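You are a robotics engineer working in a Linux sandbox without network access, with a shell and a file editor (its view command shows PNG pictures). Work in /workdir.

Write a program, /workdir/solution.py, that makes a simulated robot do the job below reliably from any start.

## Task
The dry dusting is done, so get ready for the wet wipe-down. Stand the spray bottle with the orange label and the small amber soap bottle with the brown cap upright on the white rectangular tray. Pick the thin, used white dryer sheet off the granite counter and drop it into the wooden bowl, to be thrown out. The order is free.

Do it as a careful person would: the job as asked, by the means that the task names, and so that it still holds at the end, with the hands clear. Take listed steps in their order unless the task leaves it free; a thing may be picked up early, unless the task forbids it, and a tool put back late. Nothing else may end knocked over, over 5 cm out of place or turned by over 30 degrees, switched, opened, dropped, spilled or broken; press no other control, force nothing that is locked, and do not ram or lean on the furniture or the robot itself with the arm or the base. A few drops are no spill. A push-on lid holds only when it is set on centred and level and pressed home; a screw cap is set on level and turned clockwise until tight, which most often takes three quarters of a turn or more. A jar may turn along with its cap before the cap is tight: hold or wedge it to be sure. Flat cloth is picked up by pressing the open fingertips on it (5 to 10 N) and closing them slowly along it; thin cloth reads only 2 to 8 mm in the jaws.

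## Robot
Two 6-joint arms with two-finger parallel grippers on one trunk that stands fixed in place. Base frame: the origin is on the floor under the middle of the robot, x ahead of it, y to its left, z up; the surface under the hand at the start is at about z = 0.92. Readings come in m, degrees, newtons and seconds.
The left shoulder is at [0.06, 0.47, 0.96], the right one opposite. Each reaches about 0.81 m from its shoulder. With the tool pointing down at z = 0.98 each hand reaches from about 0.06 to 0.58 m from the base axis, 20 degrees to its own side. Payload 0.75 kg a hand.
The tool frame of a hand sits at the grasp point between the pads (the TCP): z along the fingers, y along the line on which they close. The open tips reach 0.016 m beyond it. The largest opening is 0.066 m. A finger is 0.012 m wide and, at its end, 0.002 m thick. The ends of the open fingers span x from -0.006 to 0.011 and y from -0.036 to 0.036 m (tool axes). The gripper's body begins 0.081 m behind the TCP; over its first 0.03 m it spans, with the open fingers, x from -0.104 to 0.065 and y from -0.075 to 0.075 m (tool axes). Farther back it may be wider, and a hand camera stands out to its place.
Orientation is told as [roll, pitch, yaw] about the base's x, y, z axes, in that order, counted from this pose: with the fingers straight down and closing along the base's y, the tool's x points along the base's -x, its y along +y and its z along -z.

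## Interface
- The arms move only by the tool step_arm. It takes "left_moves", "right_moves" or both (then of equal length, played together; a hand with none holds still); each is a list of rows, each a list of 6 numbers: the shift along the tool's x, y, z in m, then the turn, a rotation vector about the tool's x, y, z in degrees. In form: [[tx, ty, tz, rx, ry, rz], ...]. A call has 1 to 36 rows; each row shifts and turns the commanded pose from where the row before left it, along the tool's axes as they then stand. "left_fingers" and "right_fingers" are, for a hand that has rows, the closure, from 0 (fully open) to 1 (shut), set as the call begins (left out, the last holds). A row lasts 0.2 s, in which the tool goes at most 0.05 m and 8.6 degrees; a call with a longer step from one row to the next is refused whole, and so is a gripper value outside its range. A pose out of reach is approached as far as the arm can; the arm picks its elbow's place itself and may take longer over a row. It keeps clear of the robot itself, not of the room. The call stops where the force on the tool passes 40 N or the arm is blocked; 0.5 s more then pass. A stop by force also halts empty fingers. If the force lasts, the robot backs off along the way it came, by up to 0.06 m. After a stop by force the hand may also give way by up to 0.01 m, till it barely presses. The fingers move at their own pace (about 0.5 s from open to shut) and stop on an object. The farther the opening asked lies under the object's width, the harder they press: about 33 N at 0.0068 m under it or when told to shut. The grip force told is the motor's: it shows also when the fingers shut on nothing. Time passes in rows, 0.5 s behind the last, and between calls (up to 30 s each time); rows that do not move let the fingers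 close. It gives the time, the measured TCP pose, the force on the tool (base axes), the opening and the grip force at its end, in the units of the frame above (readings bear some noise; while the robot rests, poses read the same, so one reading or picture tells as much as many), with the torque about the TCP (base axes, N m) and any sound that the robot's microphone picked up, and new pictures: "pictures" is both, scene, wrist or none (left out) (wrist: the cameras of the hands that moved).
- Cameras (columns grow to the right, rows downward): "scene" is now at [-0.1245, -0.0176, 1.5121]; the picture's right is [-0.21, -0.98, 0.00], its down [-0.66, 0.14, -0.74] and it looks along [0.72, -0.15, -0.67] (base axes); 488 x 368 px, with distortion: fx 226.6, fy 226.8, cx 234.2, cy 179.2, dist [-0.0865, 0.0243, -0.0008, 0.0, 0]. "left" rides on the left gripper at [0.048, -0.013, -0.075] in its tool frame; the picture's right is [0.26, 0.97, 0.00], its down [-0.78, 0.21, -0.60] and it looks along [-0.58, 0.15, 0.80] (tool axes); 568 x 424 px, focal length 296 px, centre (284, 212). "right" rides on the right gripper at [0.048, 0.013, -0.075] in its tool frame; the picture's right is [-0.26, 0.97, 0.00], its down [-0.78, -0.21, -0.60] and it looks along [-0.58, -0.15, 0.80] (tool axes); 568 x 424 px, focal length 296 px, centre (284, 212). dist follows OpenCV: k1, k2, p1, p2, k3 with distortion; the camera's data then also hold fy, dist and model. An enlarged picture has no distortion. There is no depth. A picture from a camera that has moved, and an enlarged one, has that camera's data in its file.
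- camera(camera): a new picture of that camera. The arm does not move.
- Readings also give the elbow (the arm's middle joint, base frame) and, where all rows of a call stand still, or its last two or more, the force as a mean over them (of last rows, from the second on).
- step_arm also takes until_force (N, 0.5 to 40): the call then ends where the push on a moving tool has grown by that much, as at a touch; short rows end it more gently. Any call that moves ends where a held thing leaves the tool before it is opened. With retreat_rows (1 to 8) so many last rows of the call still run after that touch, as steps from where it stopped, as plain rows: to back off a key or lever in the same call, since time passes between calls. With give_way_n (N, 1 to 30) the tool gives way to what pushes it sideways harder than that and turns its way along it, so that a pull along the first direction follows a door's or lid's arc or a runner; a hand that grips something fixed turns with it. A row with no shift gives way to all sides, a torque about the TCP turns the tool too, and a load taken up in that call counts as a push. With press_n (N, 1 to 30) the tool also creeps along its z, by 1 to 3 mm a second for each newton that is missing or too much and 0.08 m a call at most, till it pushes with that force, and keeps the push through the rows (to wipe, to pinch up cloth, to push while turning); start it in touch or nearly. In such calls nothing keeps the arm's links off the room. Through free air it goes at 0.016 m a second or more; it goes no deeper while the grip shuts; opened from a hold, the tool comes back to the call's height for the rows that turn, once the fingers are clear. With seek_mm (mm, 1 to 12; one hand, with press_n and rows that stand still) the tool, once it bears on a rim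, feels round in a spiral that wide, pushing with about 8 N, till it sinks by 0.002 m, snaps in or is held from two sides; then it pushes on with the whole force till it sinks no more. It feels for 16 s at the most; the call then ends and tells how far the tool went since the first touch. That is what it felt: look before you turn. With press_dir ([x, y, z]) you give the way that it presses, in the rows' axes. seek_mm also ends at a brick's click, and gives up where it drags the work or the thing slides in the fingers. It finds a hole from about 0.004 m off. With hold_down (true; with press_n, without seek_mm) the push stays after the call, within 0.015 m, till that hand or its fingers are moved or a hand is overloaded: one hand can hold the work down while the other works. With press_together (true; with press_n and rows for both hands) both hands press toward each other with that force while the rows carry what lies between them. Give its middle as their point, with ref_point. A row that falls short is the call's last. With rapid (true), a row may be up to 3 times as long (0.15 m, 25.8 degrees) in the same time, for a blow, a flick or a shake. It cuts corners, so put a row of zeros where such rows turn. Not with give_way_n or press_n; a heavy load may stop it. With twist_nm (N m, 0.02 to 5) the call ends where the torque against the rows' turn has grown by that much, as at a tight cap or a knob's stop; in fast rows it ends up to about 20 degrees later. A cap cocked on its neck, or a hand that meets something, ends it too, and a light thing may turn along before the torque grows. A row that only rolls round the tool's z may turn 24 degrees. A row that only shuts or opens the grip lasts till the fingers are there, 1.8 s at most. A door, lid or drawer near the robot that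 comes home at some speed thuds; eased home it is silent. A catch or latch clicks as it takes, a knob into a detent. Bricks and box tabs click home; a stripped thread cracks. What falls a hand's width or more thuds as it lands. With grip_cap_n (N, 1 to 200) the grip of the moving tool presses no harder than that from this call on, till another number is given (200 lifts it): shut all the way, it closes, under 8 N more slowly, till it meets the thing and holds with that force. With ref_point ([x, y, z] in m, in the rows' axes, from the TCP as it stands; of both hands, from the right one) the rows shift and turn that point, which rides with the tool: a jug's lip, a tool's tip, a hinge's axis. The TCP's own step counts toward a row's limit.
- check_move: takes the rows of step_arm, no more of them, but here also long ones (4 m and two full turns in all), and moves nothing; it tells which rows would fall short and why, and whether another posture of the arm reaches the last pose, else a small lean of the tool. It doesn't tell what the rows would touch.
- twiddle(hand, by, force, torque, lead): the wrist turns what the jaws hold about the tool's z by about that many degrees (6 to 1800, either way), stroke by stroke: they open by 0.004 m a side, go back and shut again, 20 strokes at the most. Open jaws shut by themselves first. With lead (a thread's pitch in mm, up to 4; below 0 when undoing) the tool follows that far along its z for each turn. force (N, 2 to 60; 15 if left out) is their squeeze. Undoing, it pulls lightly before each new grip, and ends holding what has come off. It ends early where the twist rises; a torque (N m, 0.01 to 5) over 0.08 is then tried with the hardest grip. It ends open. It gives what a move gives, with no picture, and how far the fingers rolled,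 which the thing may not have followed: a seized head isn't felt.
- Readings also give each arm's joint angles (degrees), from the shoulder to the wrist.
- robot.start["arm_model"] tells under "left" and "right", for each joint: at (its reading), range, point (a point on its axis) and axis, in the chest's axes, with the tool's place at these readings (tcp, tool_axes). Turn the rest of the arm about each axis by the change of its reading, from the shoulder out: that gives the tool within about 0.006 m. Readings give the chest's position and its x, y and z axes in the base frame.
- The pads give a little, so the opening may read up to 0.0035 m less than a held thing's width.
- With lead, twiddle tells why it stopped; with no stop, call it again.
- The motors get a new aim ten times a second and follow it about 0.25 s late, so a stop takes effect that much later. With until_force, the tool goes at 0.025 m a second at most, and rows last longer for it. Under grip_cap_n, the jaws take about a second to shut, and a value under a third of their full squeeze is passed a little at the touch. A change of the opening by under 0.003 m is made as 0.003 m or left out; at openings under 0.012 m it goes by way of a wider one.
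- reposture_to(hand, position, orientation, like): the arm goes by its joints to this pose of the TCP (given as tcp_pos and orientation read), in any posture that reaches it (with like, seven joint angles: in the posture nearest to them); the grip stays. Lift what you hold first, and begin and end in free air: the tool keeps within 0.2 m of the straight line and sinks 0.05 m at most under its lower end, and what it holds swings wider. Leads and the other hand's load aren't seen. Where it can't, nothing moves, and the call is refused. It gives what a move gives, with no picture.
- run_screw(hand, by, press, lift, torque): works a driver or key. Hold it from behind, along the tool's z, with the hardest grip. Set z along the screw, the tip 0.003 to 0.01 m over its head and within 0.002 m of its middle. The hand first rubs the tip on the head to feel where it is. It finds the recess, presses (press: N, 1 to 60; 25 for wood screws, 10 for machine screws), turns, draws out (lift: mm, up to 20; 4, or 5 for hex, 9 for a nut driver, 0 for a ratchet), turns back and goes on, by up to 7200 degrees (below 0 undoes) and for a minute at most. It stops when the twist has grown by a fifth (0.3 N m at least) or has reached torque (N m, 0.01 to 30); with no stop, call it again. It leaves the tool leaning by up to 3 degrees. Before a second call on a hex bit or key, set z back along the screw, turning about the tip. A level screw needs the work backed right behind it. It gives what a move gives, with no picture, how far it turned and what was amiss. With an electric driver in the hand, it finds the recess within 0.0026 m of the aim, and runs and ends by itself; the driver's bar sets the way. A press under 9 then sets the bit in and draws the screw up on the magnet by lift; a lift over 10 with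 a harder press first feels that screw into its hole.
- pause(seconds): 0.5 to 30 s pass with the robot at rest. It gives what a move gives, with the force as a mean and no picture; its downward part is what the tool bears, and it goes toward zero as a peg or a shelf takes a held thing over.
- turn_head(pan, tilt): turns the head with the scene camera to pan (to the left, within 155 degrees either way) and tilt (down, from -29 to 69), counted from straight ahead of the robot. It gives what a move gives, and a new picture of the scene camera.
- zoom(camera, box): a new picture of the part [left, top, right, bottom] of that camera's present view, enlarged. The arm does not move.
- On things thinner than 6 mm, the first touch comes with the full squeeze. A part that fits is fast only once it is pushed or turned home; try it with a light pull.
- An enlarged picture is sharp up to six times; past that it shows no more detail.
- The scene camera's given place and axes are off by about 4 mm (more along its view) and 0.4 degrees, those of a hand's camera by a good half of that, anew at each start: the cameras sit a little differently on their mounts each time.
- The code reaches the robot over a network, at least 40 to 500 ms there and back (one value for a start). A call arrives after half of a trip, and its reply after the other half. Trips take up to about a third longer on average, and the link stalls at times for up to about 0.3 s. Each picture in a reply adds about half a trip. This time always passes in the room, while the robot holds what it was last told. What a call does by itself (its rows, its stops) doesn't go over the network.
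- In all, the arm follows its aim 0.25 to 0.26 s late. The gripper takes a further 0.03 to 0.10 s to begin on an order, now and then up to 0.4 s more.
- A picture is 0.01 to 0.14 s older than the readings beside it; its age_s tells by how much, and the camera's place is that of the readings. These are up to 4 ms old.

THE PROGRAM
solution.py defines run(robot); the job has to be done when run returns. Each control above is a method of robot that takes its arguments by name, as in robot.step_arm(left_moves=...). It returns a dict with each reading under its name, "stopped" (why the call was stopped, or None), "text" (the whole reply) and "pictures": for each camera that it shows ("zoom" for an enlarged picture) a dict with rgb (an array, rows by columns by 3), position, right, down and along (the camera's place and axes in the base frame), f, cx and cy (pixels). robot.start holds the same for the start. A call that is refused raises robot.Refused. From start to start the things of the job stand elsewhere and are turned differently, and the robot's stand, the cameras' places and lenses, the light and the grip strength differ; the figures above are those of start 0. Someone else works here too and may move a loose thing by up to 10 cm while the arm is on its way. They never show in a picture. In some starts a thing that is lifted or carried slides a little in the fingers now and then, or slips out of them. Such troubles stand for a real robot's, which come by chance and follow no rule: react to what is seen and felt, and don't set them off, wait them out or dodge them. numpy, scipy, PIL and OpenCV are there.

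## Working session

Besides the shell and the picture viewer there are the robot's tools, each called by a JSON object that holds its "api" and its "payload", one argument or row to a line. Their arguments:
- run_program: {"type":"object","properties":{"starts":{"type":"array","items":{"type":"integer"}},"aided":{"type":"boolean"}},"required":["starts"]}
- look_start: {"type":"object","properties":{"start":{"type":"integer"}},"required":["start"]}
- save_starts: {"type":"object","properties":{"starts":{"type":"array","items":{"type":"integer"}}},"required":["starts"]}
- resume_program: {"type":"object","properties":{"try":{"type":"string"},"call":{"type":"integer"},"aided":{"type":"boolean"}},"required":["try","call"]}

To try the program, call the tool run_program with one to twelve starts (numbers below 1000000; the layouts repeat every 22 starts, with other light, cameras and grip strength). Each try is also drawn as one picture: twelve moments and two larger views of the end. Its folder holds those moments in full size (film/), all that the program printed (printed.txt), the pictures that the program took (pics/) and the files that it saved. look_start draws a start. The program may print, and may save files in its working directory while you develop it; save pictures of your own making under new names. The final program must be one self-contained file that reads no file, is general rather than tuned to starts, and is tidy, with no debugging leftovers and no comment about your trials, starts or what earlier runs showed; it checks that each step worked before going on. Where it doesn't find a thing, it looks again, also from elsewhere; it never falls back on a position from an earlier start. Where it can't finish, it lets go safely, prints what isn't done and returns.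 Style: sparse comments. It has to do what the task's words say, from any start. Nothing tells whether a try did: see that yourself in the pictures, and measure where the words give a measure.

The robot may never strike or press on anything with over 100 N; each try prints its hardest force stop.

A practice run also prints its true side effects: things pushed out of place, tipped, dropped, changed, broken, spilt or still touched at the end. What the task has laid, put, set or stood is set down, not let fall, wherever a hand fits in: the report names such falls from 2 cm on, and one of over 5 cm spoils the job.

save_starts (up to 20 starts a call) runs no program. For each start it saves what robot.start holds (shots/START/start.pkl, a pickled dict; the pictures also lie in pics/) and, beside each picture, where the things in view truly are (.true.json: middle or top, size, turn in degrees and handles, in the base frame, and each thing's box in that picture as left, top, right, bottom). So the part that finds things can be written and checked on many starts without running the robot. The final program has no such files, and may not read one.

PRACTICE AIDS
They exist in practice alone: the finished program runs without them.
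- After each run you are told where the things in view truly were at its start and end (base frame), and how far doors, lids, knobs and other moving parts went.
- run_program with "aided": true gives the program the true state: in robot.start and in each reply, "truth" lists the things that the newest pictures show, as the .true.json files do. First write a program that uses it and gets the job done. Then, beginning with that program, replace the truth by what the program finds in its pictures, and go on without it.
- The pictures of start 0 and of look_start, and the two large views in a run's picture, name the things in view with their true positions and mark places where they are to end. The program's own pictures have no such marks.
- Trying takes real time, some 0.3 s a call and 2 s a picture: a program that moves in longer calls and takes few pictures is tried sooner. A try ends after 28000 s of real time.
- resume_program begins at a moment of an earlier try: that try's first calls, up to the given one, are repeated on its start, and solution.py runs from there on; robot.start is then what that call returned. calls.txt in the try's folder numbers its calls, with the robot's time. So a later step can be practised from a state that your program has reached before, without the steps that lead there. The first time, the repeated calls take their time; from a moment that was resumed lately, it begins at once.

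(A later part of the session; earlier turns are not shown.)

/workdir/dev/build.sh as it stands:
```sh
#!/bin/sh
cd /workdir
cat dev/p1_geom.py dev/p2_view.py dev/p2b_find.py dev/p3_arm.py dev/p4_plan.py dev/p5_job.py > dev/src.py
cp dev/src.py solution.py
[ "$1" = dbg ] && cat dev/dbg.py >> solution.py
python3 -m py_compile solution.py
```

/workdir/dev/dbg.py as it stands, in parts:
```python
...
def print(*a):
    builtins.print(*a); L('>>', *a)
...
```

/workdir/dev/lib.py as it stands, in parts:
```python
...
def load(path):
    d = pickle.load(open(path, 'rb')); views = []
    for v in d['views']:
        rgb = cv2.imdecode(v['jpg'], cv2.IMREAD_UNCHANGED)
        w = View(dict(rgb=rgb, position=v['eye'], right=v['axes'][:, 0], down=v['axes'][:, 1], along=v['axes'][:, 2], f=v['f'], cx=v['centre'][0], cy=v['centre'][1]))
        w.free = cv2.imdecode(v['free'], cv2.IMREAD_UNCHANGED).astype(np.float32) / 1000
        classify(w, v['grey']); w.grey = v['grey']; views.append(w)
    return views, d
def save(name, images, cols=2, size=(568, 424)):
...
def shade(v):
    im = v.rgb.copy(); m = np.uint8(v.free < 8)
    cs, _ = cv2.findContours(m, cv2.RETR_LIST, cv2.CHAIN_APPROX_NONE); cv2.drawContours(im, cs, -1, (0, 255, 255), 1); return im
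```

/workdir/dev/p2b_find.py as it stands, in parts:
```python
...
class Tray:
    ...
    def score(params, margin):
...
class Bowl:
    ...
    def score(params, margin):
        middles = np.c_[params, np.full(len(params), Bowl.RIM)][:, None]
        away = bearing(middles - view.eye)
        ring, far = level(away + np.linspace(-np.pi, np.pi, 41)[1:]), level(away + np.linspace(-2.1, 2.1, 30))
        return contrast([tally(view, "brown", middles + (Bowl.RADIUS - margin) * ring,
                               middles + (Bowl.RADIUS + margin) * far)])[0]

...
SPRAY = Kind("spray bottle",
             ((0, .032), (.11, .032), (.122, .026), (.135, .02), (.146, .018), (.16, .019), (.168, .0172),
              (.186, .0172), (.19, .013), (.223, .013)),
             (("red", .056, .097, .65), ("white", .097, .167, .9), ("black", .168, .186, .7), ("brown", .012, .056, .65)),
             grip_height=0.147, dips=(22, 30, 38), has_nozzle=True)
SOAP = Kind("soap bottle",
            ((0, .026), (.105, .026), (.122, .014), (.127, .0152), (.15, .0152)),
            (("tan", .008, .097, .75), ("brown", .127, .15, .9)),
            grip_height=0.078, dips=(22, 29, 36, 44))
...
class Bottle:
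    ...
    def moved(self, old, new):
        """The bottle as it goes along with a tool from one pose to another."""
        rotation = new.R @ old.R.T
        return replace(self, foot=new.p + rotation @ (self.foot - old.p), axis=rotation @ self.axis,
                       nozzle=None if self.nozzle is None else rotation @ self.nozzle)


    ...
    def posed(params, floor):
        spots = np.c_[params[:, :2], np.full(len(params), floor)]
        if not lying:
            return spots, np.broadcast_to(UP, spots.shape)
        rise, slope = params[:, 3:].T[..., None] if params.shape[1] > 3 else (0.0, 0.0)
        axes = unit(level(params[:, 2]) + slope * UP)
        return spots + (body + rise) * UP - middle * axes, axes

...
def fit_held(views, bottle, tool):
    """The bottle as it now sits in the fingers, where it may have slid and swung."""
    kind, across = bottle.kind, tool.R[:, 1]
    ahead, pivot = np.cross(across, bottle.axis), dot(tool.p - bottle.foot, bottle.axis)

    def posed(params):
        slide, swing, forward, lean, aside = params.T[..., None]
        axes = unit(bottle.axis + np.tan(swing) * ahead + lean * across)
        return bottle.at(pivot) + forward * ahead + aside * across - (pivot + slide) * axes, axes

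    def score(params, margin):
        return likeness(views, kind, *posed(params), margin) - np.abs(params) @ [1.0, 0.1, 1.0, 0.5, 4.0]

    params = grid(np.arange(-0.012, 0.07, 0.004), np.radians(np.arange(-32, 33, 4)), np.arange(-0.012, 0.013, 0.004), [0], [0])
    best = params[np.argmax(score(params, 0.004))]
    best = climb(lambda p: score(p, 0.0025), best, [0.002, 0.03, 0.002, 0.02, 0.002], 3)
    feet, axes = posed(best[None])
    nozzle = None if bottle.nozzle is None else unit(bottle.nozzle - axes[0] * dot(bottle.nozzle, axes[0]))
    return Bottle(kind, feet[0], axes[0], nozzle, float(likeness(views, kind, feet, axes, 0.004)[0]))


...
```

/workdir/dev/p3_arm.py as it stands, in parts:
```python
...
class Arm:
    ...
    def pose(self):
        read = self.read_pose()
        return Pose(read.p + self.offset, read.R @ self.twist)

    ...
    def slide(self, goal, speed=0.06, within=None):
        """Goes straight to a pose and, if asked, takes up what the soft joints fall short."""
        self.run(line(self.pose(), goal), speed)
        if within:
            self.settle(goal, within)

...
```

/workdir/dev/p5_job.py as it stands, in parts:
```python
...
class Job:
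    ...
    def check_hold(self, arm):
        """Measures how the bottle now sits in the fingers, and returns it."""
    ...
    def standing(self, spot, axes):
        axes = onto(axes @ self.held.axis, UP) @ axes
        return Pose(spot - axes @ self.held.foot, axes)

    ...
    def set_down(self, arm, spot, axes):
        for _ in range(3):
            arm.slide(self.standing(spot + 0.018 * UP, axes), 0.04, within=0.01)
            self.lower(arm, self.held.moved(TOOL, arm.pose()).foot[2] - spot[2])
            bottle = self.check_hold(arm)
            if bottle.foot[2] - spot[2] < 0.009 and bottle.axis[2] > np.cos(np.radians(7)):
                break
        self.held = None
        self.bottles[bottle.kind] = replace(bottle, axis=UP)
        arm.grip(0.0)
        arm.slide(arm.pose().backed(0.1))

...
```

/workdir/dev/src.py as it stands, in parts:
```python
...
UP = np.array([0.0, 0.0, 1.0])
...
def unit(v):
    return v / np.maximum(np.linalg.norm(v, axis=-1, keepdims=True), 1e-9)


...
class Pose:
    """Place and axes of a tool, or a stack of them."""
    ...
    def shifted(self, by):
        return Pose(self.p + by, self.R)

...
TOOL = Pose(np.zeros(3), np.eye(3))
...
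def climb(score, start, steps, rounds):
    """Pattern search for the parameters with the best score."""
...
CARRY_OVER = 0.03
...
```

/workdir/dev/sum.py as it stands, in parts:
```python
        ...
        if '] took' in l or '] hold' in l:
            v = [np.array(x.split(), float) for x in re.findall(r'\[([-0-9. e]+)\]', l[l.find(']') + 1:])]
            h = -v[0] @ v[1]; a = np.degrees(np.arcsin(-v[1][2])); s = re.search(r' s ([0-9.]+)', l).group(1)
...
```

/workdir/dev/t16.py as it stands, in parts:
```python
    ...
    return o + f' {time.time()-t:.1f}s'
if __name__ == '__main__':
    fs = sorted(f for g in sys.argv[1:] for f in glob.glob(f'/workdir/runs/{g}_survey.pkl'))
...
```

View /workdir/pics/a.png

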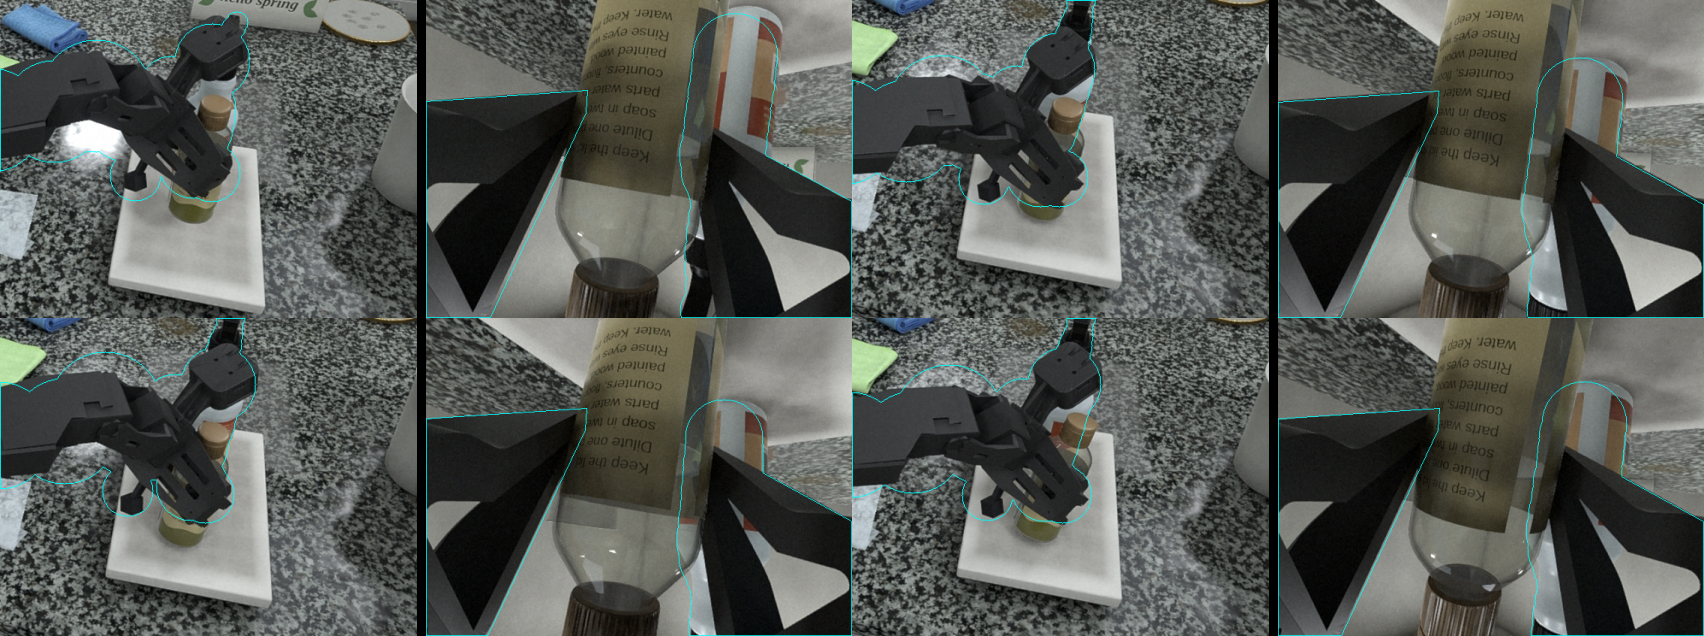

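```bash
cd /workdir && sed -n '/^\[6[0-9] /,/^\[110 /p' runs/007_start25/log.txt | cut -c1-220
```

```text
[60 65s]   step left 2 {} [0.4783, 0.1827, 0.9988] F [5.0, -2.0, 6.6] w 0.066 0.0  
[62 65s]   hand left off [ 2. 13. -2.] twist [ 0.5  1.5 -9.5] true [0.4803 0.1957 0.9968]
[62 65s] confirm soap bottle foot [0.4805 0.1955 0.92  ] axis [0. 0. 1.] noz None s 0.70
[63 68s]   step left 5 {'grip_cap_n': 40, 'left_fingers': 1.0} [0.4775, 0.1812, 0.9987] F [3.4, -3.8, 7.6] w 0.0497 23.0  
[63 68s] took soap bottle foot [0.0571 0.0016 0.0512] axis [-0.75  0.   -0.67] noz None s 0.70
[64 70s]   step left 8 {} [0.4775, 0.1808, 1.0409] F [-1.0, 1.4, -12.4] w 0.0497 22.9  
[65 71s]   step left 4 {} [0.4775, 0.1815, 1.068] F [0.0, 0.0, -11.6] w 0.0497 23.1  
[67 71s]   hand left off [ 2. 13. -2.] twist [ 0.5  1.5 -9.5] true [0.4795 0.1945 1.066 ]
[67 71s] hold soap bottle foot [0.0551 0.0015 0.0539] axis [-0.7  -0.   -0.71] noz None s 0.92 world [0.4831 0.194  0.9889] [-0.054  0.028  0.998]
[68 71s] tray changed False Tray(middle=array([ 0.4195, -0.0455,  0.959 ]), yaw=np.float64(0.006), score=0.9534023272739329)
[69 76s]   step left 17 {} [0.3621, -0.057, 1.0861] F [-8.9, 20.8, -12.0] w 0.0497 22.9  
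[71 76s]   hand left off [ 6.8 15.5 -3.1] twist [ 2.9  1.9 -8.6] true [ 0.3689 -0.0415  1.083 ]
[71 76s] hold soap bottle foot [ 0.0562 -0.0015  0.0518] axis [-0.73  0.02 -0.68] noz None s 0.90 world [ 0.3666 -0.0408  1.0066] [ 0.03  -0.003  1.   ]
[72 76s] tray changed False Tray(middle=array([ 0.4195, -0.0455,  0.959 ]), yaw=np.float64(0.006), score=0.9534023272739329)
[73 79s]   step left 6 {} [0.3599, -0.064, 1.0583] F [1.7, -4.6, 6.2] w 0.0497 23.0  
[74 80s]   step left 2 {} [0.3591, -0.0622, 1.0471] F [3.8, -6.6, 6.7] w 0.0497 22.9  
[75 81s]   step left 1 {} [0.3583, -0.0625, 1.0466] F [0.0, 2.4, -1.9] w 0.0497 23.1  
[76 82s]   step left 1 {} [0.3576, -0.0615, 1.045] F [-1.8, 4.6, -5.8] w 0.0497 22.7  
[77 83s]   step left 1 {} [0.3572, -0.0617, 1.0482] F [-6.9, 15.0, -9.6] w 0.0497 23.3  
[78 84s]   step left 5 {} [0.3579, -0.0626, 1.0451] F [2.4, -8.2, 5.4] w 0.0497 23.0  
[79 85s]   step left 2 {} [0.3582, -0.0625, 1.0431] F [1.1, -6.4, 5.8] w 0.0497 22.9  
[80 86s]   step left 2 {} [0.3586, -0.0631, 1.0406] F [2.0, -8.9, 7.6] w 0.0497 22.7  
[81 87s]   step left 2 {} [0.3591, -0.0646, 1.0409] F [3.6, -13.3, 13.0] w 0.0496 22.5  
[83 87s]   hand left off [10.2 17.  -4.3] twist [ 1.3  2.4 -9.2] true [ 0.3693 -0.0476  1.0366]
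[83 87s] hold soap bottle foot [ 0.041  -0.0058  0.0666] axis [-0.64  0.06 -0.76] noz None s 0.73 world [ 0.3818 -0.0662  0.9615] [-0.075  0.121  0.99 ]
[84 90s]   step left 7 {} [0.3473, -0.0497, 1.0408] F [-9.3, 20.0, -8.5] w 0.0495 22.5  
[85 91s]   step left 2 {} [0.3488, -0.0529, 1.0521] F [-10.2, 20.9, -9.9] w 0.0495 22.4  
[86 93s]   step left 5 {} [0.3505, -0.0549, 1.0447] F [2.2, -4.8, 6.5] w 0.0495 22.6  
[87 94s]   step left 2 {} [0.3507, -0.0545, 1.0401] F [2.7, -5.3, 9.1] w 0.0495 22.3  
[88 95s]   step left 2 {} [0.3514, -0.0564, 1.0403] F [5.8, -12.2, 12.8] w 0.0494 22.7  
[90 95s]   hand left off [ 6.1 15.4 -2.9] twist [ 3.1  2.2 -8.5] true [ 0.3575 -0.041   1.0374]
[90 95s] hold soap bottle foot [0.0559 0.0007 0.0545] axis [-0.72  0.01 -0.7 ] noz None s 0.78 world [ 0.3555 -0.0325  0.9598] [ 0.041 -0.1    0.994]
[91 97s]   step left 6 {} [0.3551, -0.0637, 1.0411] F [3.9, -13.8, 7.9] w 0.049 21.5  
[92 98s]   step left 2 {} [0.357, -0.0612, 1.041] F [-4.5, 6.9, -7.1] w 0.049 21.3  
[93 99s]   step left 2 {} [0.3609, -0.0591, 1.0503] F [-5.7, 14.3, -10.2] w 0.049 21.2  
[94 100s]   step left 1 {} [0.36, -0.0599, 1.0537] F [-5.0, 15.4, -10.0] w 0.049 20.9  
[95 101s]   step left 1 {} [0.3565, -0.062, 1.0551] F [-6.6, 17.8, -9.5] w 0.049 21.5  
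[96 103s]   step left 7 {} [0.3581, -0.064, 1.0483] F [2.2, -6.3, 5.1] w 0.049 21.5  
[97 104s]   step left 2 {} [0.3578, -0.0649, 1.0436] F [0.9, -3.9, 6.0] w 0.049 21.2  
[98 105s]   step left 2 {} [0.3581, -0.0656, 1.041] F [5.1, -12.5, 10.2] w 0.049 21.2  
[99 106s]   step left 2 {} [0.3587, -0.0666, 1.0409] F [4.2, -14.4, 12.4] w 0.049 20.5  
[101 106s]   hand left off [ 8.9 16.5 -3.7] twist [ 1.8  2.3 -9.1] true [ 0.3676 -0.0501  1.0372]
[101 106s] hold soap bottle foot [0.0654 0.001  0.0424] axis [-0.85  0.   -0.53] noz None s 0.90 world [ 0.3594 -0.0375  0.9607] [ 0.126 -0.164  0.978]
[102 108s]   step left 3 {'left_fingers': 0.0} [0.3591, -0.0653, 1.0356] F [-1.0, 3.0, 2.1] w 0.0659 0.1  
[103 111s]   step left 11 {} [0.311, -0.0179, 1.0895] F [8.1, -16.8, 3.4] w 0.0659 0.1  
[104 115s]   step left 17 {} [0.2383, 0.4356, 1.2634] F [-3.4, -4.1, -15.7] w 0.0659 0.1  
[112 115s]   hand left off [-2.2 -2.7 11.9] twist [ 1.7 -5.1 -0.6] true [0.2361 0.4329 1.2753]
[112 115s]   hand right off [ 0.3  3.3 -4.8] twist [ 0.4 -0.1  5.2] true [ 0.245  -0.4514  1.26  ]
[112 115s]   find_bowl Bowl(middle=array([0.302, 0.477, 0.972]), score=1.0)
[112 115s]   find_sheet (array([0.3606, 0.246 , 0.92  ]), 0.018396, 0.0)
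[112 115s] LOOK {'elsewhere': False} tray Tray(middle=array([ 0.4198, -0.047 ,  0.959 ]), yaw=np.float64(0.0), score=0.9498355521397157) bowl Bowl(middle=array([0.302, 0.477, 0.972]), score=1.0) sheet (array([0.3606, 0.2
     spray bottle foot [ 0.4715 -0.049   0.959 ] axis [0. 0. 1.] noz [ 0.96 -0.28  0.  ] s 0.75
     soap bottle foot [ 0.357 -0.037  0.959] axis [0. 0. 1.] noz None s 0.96
[112 115s] PLAN None
[112 115s] PINCH ('left', -0.28, array([0.3606, 0.246 , 0.937 ]), 'z', array([ 0.03, -0.01, -1.  ]), 'y', array([0.29, 0.96, 0.  ]))
[112 115s] >> the left hand takes the dryer sheet
[113 122s]   step left 12 {} [0.3581, 0.2532, 1.0164] F [-12.3, 10.1, -7.4] w 0.0659 0.1  
[115 122s]   hand left off [-6.6  2.4  1.9] twist [ 6.3  2.9 -4.4] true [0.3515 0.2556 1.0183]
[115 122s]   find_sheet (array([0.3607, 0.2453, 0.92  ]), 0.018108, 0.0)
[116 125s]   step left 9 {} [0.3705, 0.2389, 0.9549] F [3.7, -2.0, 7.0] w 0.0659 0.1  
[117 126s]   step left 1 {} [0.3669, 0.2419, 0.9459] F [6.1, -5.7, 5.5] w 0.0659 0.0  
[118 128s]   step left 10 {'press_n': 7} [0.3693, 0.2421, 0.9368] F [1.0, -3.5, 12.5] w 0.0659 0.0  
[119 136s]   step left 12 {'grip_cap_n': 7, 'press_n': 7, 'left_fingers': 1.0} [0.3699, 0.2429, 0.937] F [-0.7, -1.9, 12.6] w 0.0023 7.3  
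[120 137s]   step left 2 {'grip_cap_n': 200, 'left_fingers': 1.0} [0.37, 0.2429, 0.9369] F [4.5, -4.9, 16.7] w 0.002 22.9  
[121 140s]   step left 12 {} [0.3383, 0.2674, 1.0583] F [-0.4, -0.1, -9.8] w 0.002 23.5  
[122 140s]   hand left off [-8.2  3.2 -0.2] twist [ 6.2  3.3 -4.4] true [0.3301 0.2706 1.0581]
[123 144s]   step left 14 {} [0.3137, 0.4729, 1.0862] F [12.7, -1.3, 7.5] w 0.002 23.1  
[125 144s]   hand left off [-3.1 -3.4 -0.9] twist [ 6.6  0.9 -4.2] true [0.3106 0.4695 1.0853]
[125 144s]   find_bowl Bowl(middle=array([0.302, 0.477, 0.972]), score=0.7843678593635559)
[126 147s]   step left 10 {} [0.3015, 0.4814, 1.0002] F [1.4, 1.1, 7.3] w 0.002 22.8  
[127 148s]   step left 1 {} [0.306, 0.4808, 0.9956] F [1.2, 1.4, 7.4] w 0.002 23.2  
[128 150s]   step left 7 {} [0.3051, 0.4795, 0.9544] F [1.6, -0.1, 8.1] w 0.002 23.1  
[129 152s]   step left 3 {'left_fingers': 0.4} [0.3048, 0.4795, 0.9539] F [0.5, 0.2, 6.8] w 0.04 0.2  
[130 155s]   step left 14 {} [0.3064, 0.4811, 1.0719] F [-1.0, -0.6, -9.7] w 0.04 0.0  
[131 156s]   step left 3 {'left_fingers': 0.0} [0.3063, 0.4813, 1.0726] F [-0.8, 0.6, -8.6] w 0.066 0.0  
[132 159s]   step left 12 {} [0.2507, 0.4452, 1.2621] F [2.1, -2.1, -10.4] w 0.066 0.0  
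[140 159s]   hand left off [-1.8 -3.6 10.7] twist [ 2.4 -5.  -1.3] true [0.2489 0.4416 1.2728]
[140 159s]   hand right off [ 0.3  3.3 -4.9] twist [ 0.5 -0.1  5.2] true [ 0.2452 -0.4513  1.2598]
[140 159s]   find_bowl Bowl(middle=array([0.302, 0.477, 0.972]), score=0.8923748135566711)
[140 159s]   find_sheet (array([0.335 , 0.4935, 0.92  ]), 0.011961000000000001, 1.0)
[140 159s] LOOK {'elsewhere': False} tray Tray(middle=array([ 0.4198, -0.047 ,  0.959 ]), yaw=np.float64(0.0), score=0.9621288329091939) bowl Bowl(middle=array([0.302, 0.477, 0.972]), score=0.8923748135566711) sheet (arr
     spray bottle foot [ 0.472 -0.049  0.959] axis [0. 0. 1.] noz [ 0.96 -0.28  0.  ] s 0.76
     soap bottle foot [ 0.357 -0.037  0.959] axis [0. 0. 1.] noz None s 0.98
[140 159s] >> done: both bottles stand on the tray and the dryer sheet is in the bowl
```

```bash
cd /workdir/dev && export OMP_NUM_THREADS=1 && cat > t20.py <<'EOF'
from lib import *
import re, time
def holds(pattern):
    for f in sorted(glob.glob(f'/workdir/runs/{pattern}/log.txt')):
        prev = None
        for l in open(f):
            if '] took' in l or '] hold' in l:
                n = int(l[1:l.find(' ')])
                v = [np.array(x.split(), float) for x in re.findall(r'\[([-0-9. e]+)\]', l[l.find(']') + 1:])]
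                kind = SPRAY if 'spray' in l else SOAP
                b = Bottle(kind, v[0], unit(v[1]))
                if 'took' in l: first_ = b
                else: yield f[14:-8], n, first_, prev, b
                prev = b
def fmt(b): return f"h{-b.foot @ b.axis*1000:4.0f} a{np.degrees(np.arcsin(-b.axis[2])):4.0f} l{np.degrees(b.axis[1]):4.0f} f{np.cross(-b.foot, b.axis)[1]*1000:4.0f} s{b.score:.2f}"
if __name__ == '__main__':
    for run, n, took, prev, new in holds(sys.argv[1]):
        views, d = load(f'/workdir/runs/{run}/v{n:03d}_sight.pkl'); tool = Pose(d['p'], d['R'])
        res = [fit_held(vs, prev.moved(TOOL, tool), tool).moved(tool, TOOL) for vs in (views, views[1:], views[:1])]
        print(run[-2:], n, took.kind.name[:4], fmt(took)[:12], '| both', fmt(res[0]), '| hand', fmt(res[1]), '| scene', fmt(res[2]))
EOF
time python3 t20.py '007*'
```

```text
23 34 spra h 148 a  38  | both h 146 a  38 l   0 f  -1 s0.73 | hand h 149 a  34 l   2 f  -8 s0.76 | scene h 146 a  41 l  -0 f  -2 s0.84
23 38 spra h 148 a  38  | both h 148 a  39 l   1 f  -3 s0.75 | hand h 149 a  37 l   4 f  -6 s0.80 | scene h 151 a  39 l   2 f  -1 s0.81
23 48 spra h 148 a  38  | both h 148 a  36 l   1 f  -1 s0.70 | hand h 149 a  35 l   4 f  -6 s0.79 | scene h 148 a  36 l   1 f  -0 s0.75
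23 76 soap h  78 a  22  | both h  90 a  24 l  -1 f  -7 s0.78 | hand h  84 a  32 l  -1 f   4 s0.46 | scene h  93 a  24 l   0 f  -5 s1.05
23 80 soap h  78 a  22  | both h  82 a  24 l  -1 f  -3 s0.76 | hand h  85 a  18 l  -1 f  -6 s0.49 | scene h  83 a  25 l  -1 f  -4 s1.00
23 87 soap h  78 a  22  | both h  90 a  23 l  -1 f  -6 s0.80 | hand h  91 a  22 l  -1 f  -7 s0.39 | scene h  92 a  23 l  -1 f  -5 s1.17
24 26 spra h 148 a  39  | both h 149 a  40 l   1 f  -2 s0.78 | hand h 149 a  34 l   0 f  -1 s0.99 | scene h 146 a  39 l   1 f  -2 s0.82
24 30 spra h 148 a  39  | both h 149 a  39 l   1 f  -1 s0.97 | hand h 151 a  31 l  -0 f  -4 s0.90 | scene h 148 a  39 l   1 f  -2 s1.05
24 41 spra h 148 a  39  | both h 149 a  38 l   1 f  -1 s0.91 | hand h 151 a  36 l  -1 f  -6 s0.80 | scene h 147 a  38 l   1 f  -3 s0.90
24 66 soap h  80 a  43  | both h 113 a  43 l  -1 f  -1 s0.95 | hand h 111 a  43 l  -1 f  -1 s0.93 | scene h  81 a  43 l  -0 f  -3 s0.22
24 70 soap h  80 a  43  | both h 114 a  45 l  -2 f  -2 s1.12 | hand h 113 a  47 l  -2 f  -0 s1.07 | scene h 104 a  44 l  -2 f  -6 s0.86
24 78 soap h  80 a  43  | both h 112 a  42 l  -0 f  -2 s1.12 | hand h 112 a  44 l  -1 f   0 s1.04 | scene h 111 a  42 l  -1 f  -2 s1.18
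25 26 spra h 149 a  38  | both h 152 a  40 l  -1 f   0 s0.84 | hand h 152 a  39 l  -1 f  -4 s0.92 | scene h 149 a  39 l  -1 f  -1 s0.86
25 30 spra h 149 a  38  | both h 150 a  41 l  -1 f  -2 s0.95 | hand h 152 a  37 l  -1 f  -7 s0.85 | scene h 152 a  40 l   0 f   1 s0.96
25 36 spra h 149 a  38  | both h 150 a  40 l  -1 f  -2 s0.87 | hand h 152 a  41 l  -1 f  -7 s0.88 | scene h 149 a  39 l  -1 f  -2 s0.86
25 67 soap h  77 a  42  | both h  77 a  46 l  -0 f  -1 s0.92 | hand h  80 a  41 l   1 f  -6 s0.72 | scene h  75 a  44 l   1 f  -1 s1.21
25 71 soap h  77 a  42  | both h  78 a  43 l   0 f  -0 s0.92 | hand h  79 a  46 l   0 f  -2 s0.54 | scene h  81 a  42 l   2 f   3 s0.82
25 83 soap h  77 a  42  | both h  79 a  41 l   1 f   1 s0.89 | hand h  80 a  41 l   1 f  -0 s0.55 | scene h  76 a  41 l   1 f  -1 s0.64
25 90 soap h  77 a  42  | both h  76 a  56 l   3 f  12 s0.72 | hand h  76 a  57 l   3 f  16 s0.58 | scene h  78 a  44 l   1 f   0 s0.87
25 101 soap h  77 a  42  | both h  77 a  31 l   1 f   1 s0.88 | hand h  77 a  31 l   0 f   1 s0.57 | scene h  75 a  31 l   0 f  -1 s0.77
26 38 spra h 148 a  37  | both h 151 a  39 l   1 f   0 s0.86 | hand h 152 a  34 l  -2 f  -3 s0.98 | scene h 150 a  39 l  -0 f  -0 s0.81
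26 42 spra h 148 a  37  | both h 150 a  39 l   3 f   2 s0.99 | hand h 152 a  37 l  -2 f  -4 s0.92 | scene h 149 a  39 l   2 f   0 s1.01
26 49 spra h 148 a  37  | both h 150 a  38 l   3 f   0 s0.94 | hand h 151 a  34 l  -1 f  -3 s0.88 | scene h 148 a  36 l   2 f  -0 s0.92
26 84 soap h  76 a  30  | both h  77 a  33 l  -1 f   3 s0.89 | hand h  72 a  36 l  -2 f   6 s0.32 | scene h  77 a  32 l   1 f   3 s1.14
26 88 soap h  76 a  30  | both h  65 a  30 l  -0 f  10 s0.68 | hand h  71 a  30 l  -1 f   0 s0.50 | scene h  65 a  30 l  -1 f  11 s0.56
26 98 soap h  76 a  30  | both h  77 a  31 l  -1 f   1 s0.75 | hand h  72 a  39 l  -5 f  14 s0.53 | scene h  77 a  29 l  -1 f  -1 s0.73
27 31 spra h 145 a  36  | both h 146 a  39 l  -0 f  -5 s0.80 | hand h 146 a  37 l  -1 f  -3 s0.77 | scene h 149 a  38 l   1 f  -2 s0.81
27 35 spra h 145 a  36  | both h 146 a  38 l   2 f  -4 s0.97 | hand h 147 a  30 l   0 f  -8 s0.80 | scene h 148 a  38 l   2 f  -2 s1.00
27 44 spra h 145 a  36  | both h 147 a  38 l   2 f  -3 s0.91 | hand h 151 a  34 l  -2 f  -9 s0.78 | scene h 144 a  37 l   2 f  -5 s0.93
27 74 soap h  78 a  43  | both h  78 a  42 l  -0 f   2 s0.80 | hand h  77 a  47 l  -0 f   4 s0.81 | scene h  83 a  41 l  -0 f   8 s0.87
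27 78 soap h  78 a  43  | both h  79 a  43 l  -1 f   2 s1.00 | hand h  78 a  41 l  -0 f   4 s0.88 | scene h  80 a  43 l  -1 f   3 s1.10
27 87 soap h  78 a  43  | both h  80 a  42 l  -1 f   2 s0.98 | hand h  79 a  39 l   1 f   3 s0.80 | scene h  80 a  42 l  -1 f   2 s1.12
28 26 spra h 148 a  38  | both h 166 a  39 l  -0 f  -2 s0.88 | hand h 164 a  43 l   2 f  -6 s0.85 | scene h 163 a  39 l  -1 f  -5 s0.86
28 30 spra h 148 a  38  | both h 164 a  40 l   1 f  -6 s1.01 | hand h 164 a  43 l   1 f  -5 s0.92 | scene h 164 a  40 l   1 f  -6 s1.00
28 39 spra h 148 a  38  | both h 165 a  40 l   1 f  -6 s0.95 | hand h 171 a  24 l   2 f  -9 s0.93 | scene h 164 a  39 l   1 f  -5 s0.96
28 71 soap h  76 a  35  | both h  77 a  34 l  -0 f   1 s0.94 | hand h  74 a  38 l  -1 f   5 s0.48 | scene h  78 a  34 l  -0 f   2 s1.21
28 75 soap h  76 a  35  | both h  76 a  35 l  -1 f  -4 s0.96 | hand h  78 a  38 l  -1 f  -1 s0.86 | scene h  77 a  35 l  -0 f  -4 s1.06
28 85 soap h  76 a  35  | both h  77 a  33 l  -1 f  -3 s1.05 | hand h  75 a  33 l  -1 f   4 s1.11 | scene h  77 a  33 l  -0 f  -3 s1.04
real	0m13.982s
user	0m13.817s
sys	0m0.099s
```

```bash
cd /workdir/dev && export OMP_NUM_THREADS=1 && python3 - <<'EOF'
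s = open('p2b_find.py').read()
old = s[s.index("    best = params[np.argmax(score(params, 0.004))]\n    best = climb(lambda p: score(p, 0.0025)"):s.index("    feet, axes = posed(best[None])\n    nozzle")]
new = """    starts = [np.zeros(5)] + [some[np.argmax(score(some, 0.004))] for some in (params, params[params[:, 1] == 0])]
    fits = np.array([climb(lambda p: score(p, 0.003), start, [0.002, 0.03, 0.002, 0.02, 0.002], 3) for start in starts])
    best = fits[np.argmax(score(fits, 0.003))]
"""
s = s.replace(old, new)
s = s.replace("np.abs(params) @ [1.0, 0.1, 1.0, 0.5, 4.0]", "np.abs(params) @ [1.5, 0.3, 6.0, 0.5, 4.0]")
open('p2b_find.py', 'w').write(s)
s = open('p5_job.py').read()
s = s.replace("""        for _ in range(3):
            arm.slide(self.standing(spot + 0.018 * UP, axes), 0.04, within=0.01)
""", """        for attempt in range(3):
            if attempt:
                arm.slide(arm.pose().shifted(CARRY_OVER * UP), within=0.012)
                self.check_hold(arm)
            arm.slide(self.standing(spot + 0.018 * UP, axes), 0.04, within=0.01)
""").replace("np.cos(np.radians(7))", "np.cos(np.radians(9))")
open('p5_job.py', 'w').write(s)
EOF
./build.sh dbg; cat > t21.py <<'EOF'
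from t20 import *
cur = None; out = []
for run, n, took, prev, new in holds(sys.argv[1]):
    if took is not cur: cur = took; b = took; out.append(f"\n{run[-2:]} {took.kind.name[:4]} {fmt(took)[:12]}")
    views, d = load(f'/workdir/runs/{run}/v{n:03d}_sight.pkl'); tool = Pose(d['p'], d['R'])
    t = time.process_time(); b = fit_held(views, b.moved(TOOL, tool), tool).moved(tool, TOOL); dt = time.process_time() - t
    out.append(f"|{n} {fmt(b)}")
print(' '.join(out), dt)
EOF
python3 t21.py '007*'
```

```text
23 spra h 148 a  38  |34 h 148 a  38 l   1 f  -0 s0.75 |38 h 148 a  39 l   2 f  -3 s0.73 |48 h 149 a  38 l   1 f  -3 s0.70 
23 soap h  78 a  22  |76 h  90 a  24 l  -1 f  -7 s0.78 |80 h  82 a  24 l  -1 f  -3 s0.76 |87 h  90 a  23 l  -1 f  -6 s0.79 
24 spra h 148 a  39  |26 h 147 a  39 l   1 f  -1 s0.82 |30 h 149 a  39 l   2 f  -1 s1.00 |41 h 150 a  39 l   2 f  -1 s0.90 
24 soap h  80 a  43  |66 h 113 a  43 l  -3 f   1 s1.03 |70 h 115 a  44 l  -2 f  -1 s1.09 |78 h 112 a  43 l  -1 f  -2 s1.11 
25 spra h 149 a  38  |26 h 151 a  39 l   0 f   0 s0.88 |30 h 151 a  40 l   1 f   0 s0.95 |36 h 152 a  40 l   1 f  -0 s0.89 
25 soap h  77 a  42  |67 h  77 a  44 l   0 f  -2 s0.98 |71 h  77 a  43 l   1 f  -1 s0.89 |83 h  80 a  41 l   1 f   1 s0.93 |90 h  77 a  44 l   0 f   0 s0.83 |101 h  78 a  32 l  -0 f   1 s0.89 
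26 spra h 148 a  37  |38 h 149 a  38 l   1 f  -0 s0.86 |42 h 149 a  39 l   2 f   0 s1.01 |49 h 150 a  38 l   2 f   0 s0.95 
26 soap h  76 a  30  |84 h  77 a  33 l  -1 f   3 s0.88 |88 h  66 a  31 l  -1 f  10 s0.69 |98 h  79 a  29 l  -1 f   4 s0.79 
27 spra h 145 a  36  |31 h 148 a  38 l   1 f  -2 s0.81 |35 h 146 a  38 l   1 f  -3 s0.97 |44 h 147 a  38 l   2 f  -3 s0.91 
27 soap h  78 a  43  |74 h  78 a  43 l  -0 f   2 s0.81 |78 h  79 a  43 l  -1 f   3 s1.00 |87 h  80 a  42 l  -0 f   2 s0.91 
28 spra h 148 a  38  |26 h 166 a  38 l  -0 f  -1 s0.88 |30 h 167 a  38 l   1 f  -0 s1.02 |39 h 167 a  38 l   1 f  -0 s0.97 
28 soap h  76 a  35  |71 h  76 a  34 l  -0 f   1 s0.92 |75 h  76 a  36 l  -0 f  -4 s0.99 |85 h  77 a  34 l  -0 f  -3 s1.05 0.15485687599999842
```

```bash
cd /workdir/dev && export OMP_NUM_THREADS=1 && cat > t22.py <<'EOF'
from lib import *
ims = []
for run, n in (('007_start23', 76), ('007_start26', 88)):
    views, d = load(f'/workdir/runs/{run}/v{n:03d}_sight.pkl')
    ims += [shade(views[0]), shade(views[1]), np.uint8(255 * np.dstack([views[1].maps['brown'], views[1].maps['tan'], views[1].maps['red']]))]
save('a', ims, cols=3, size=(426, 318))
EOF
python3 t22.py
```

```text
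(no output)
```

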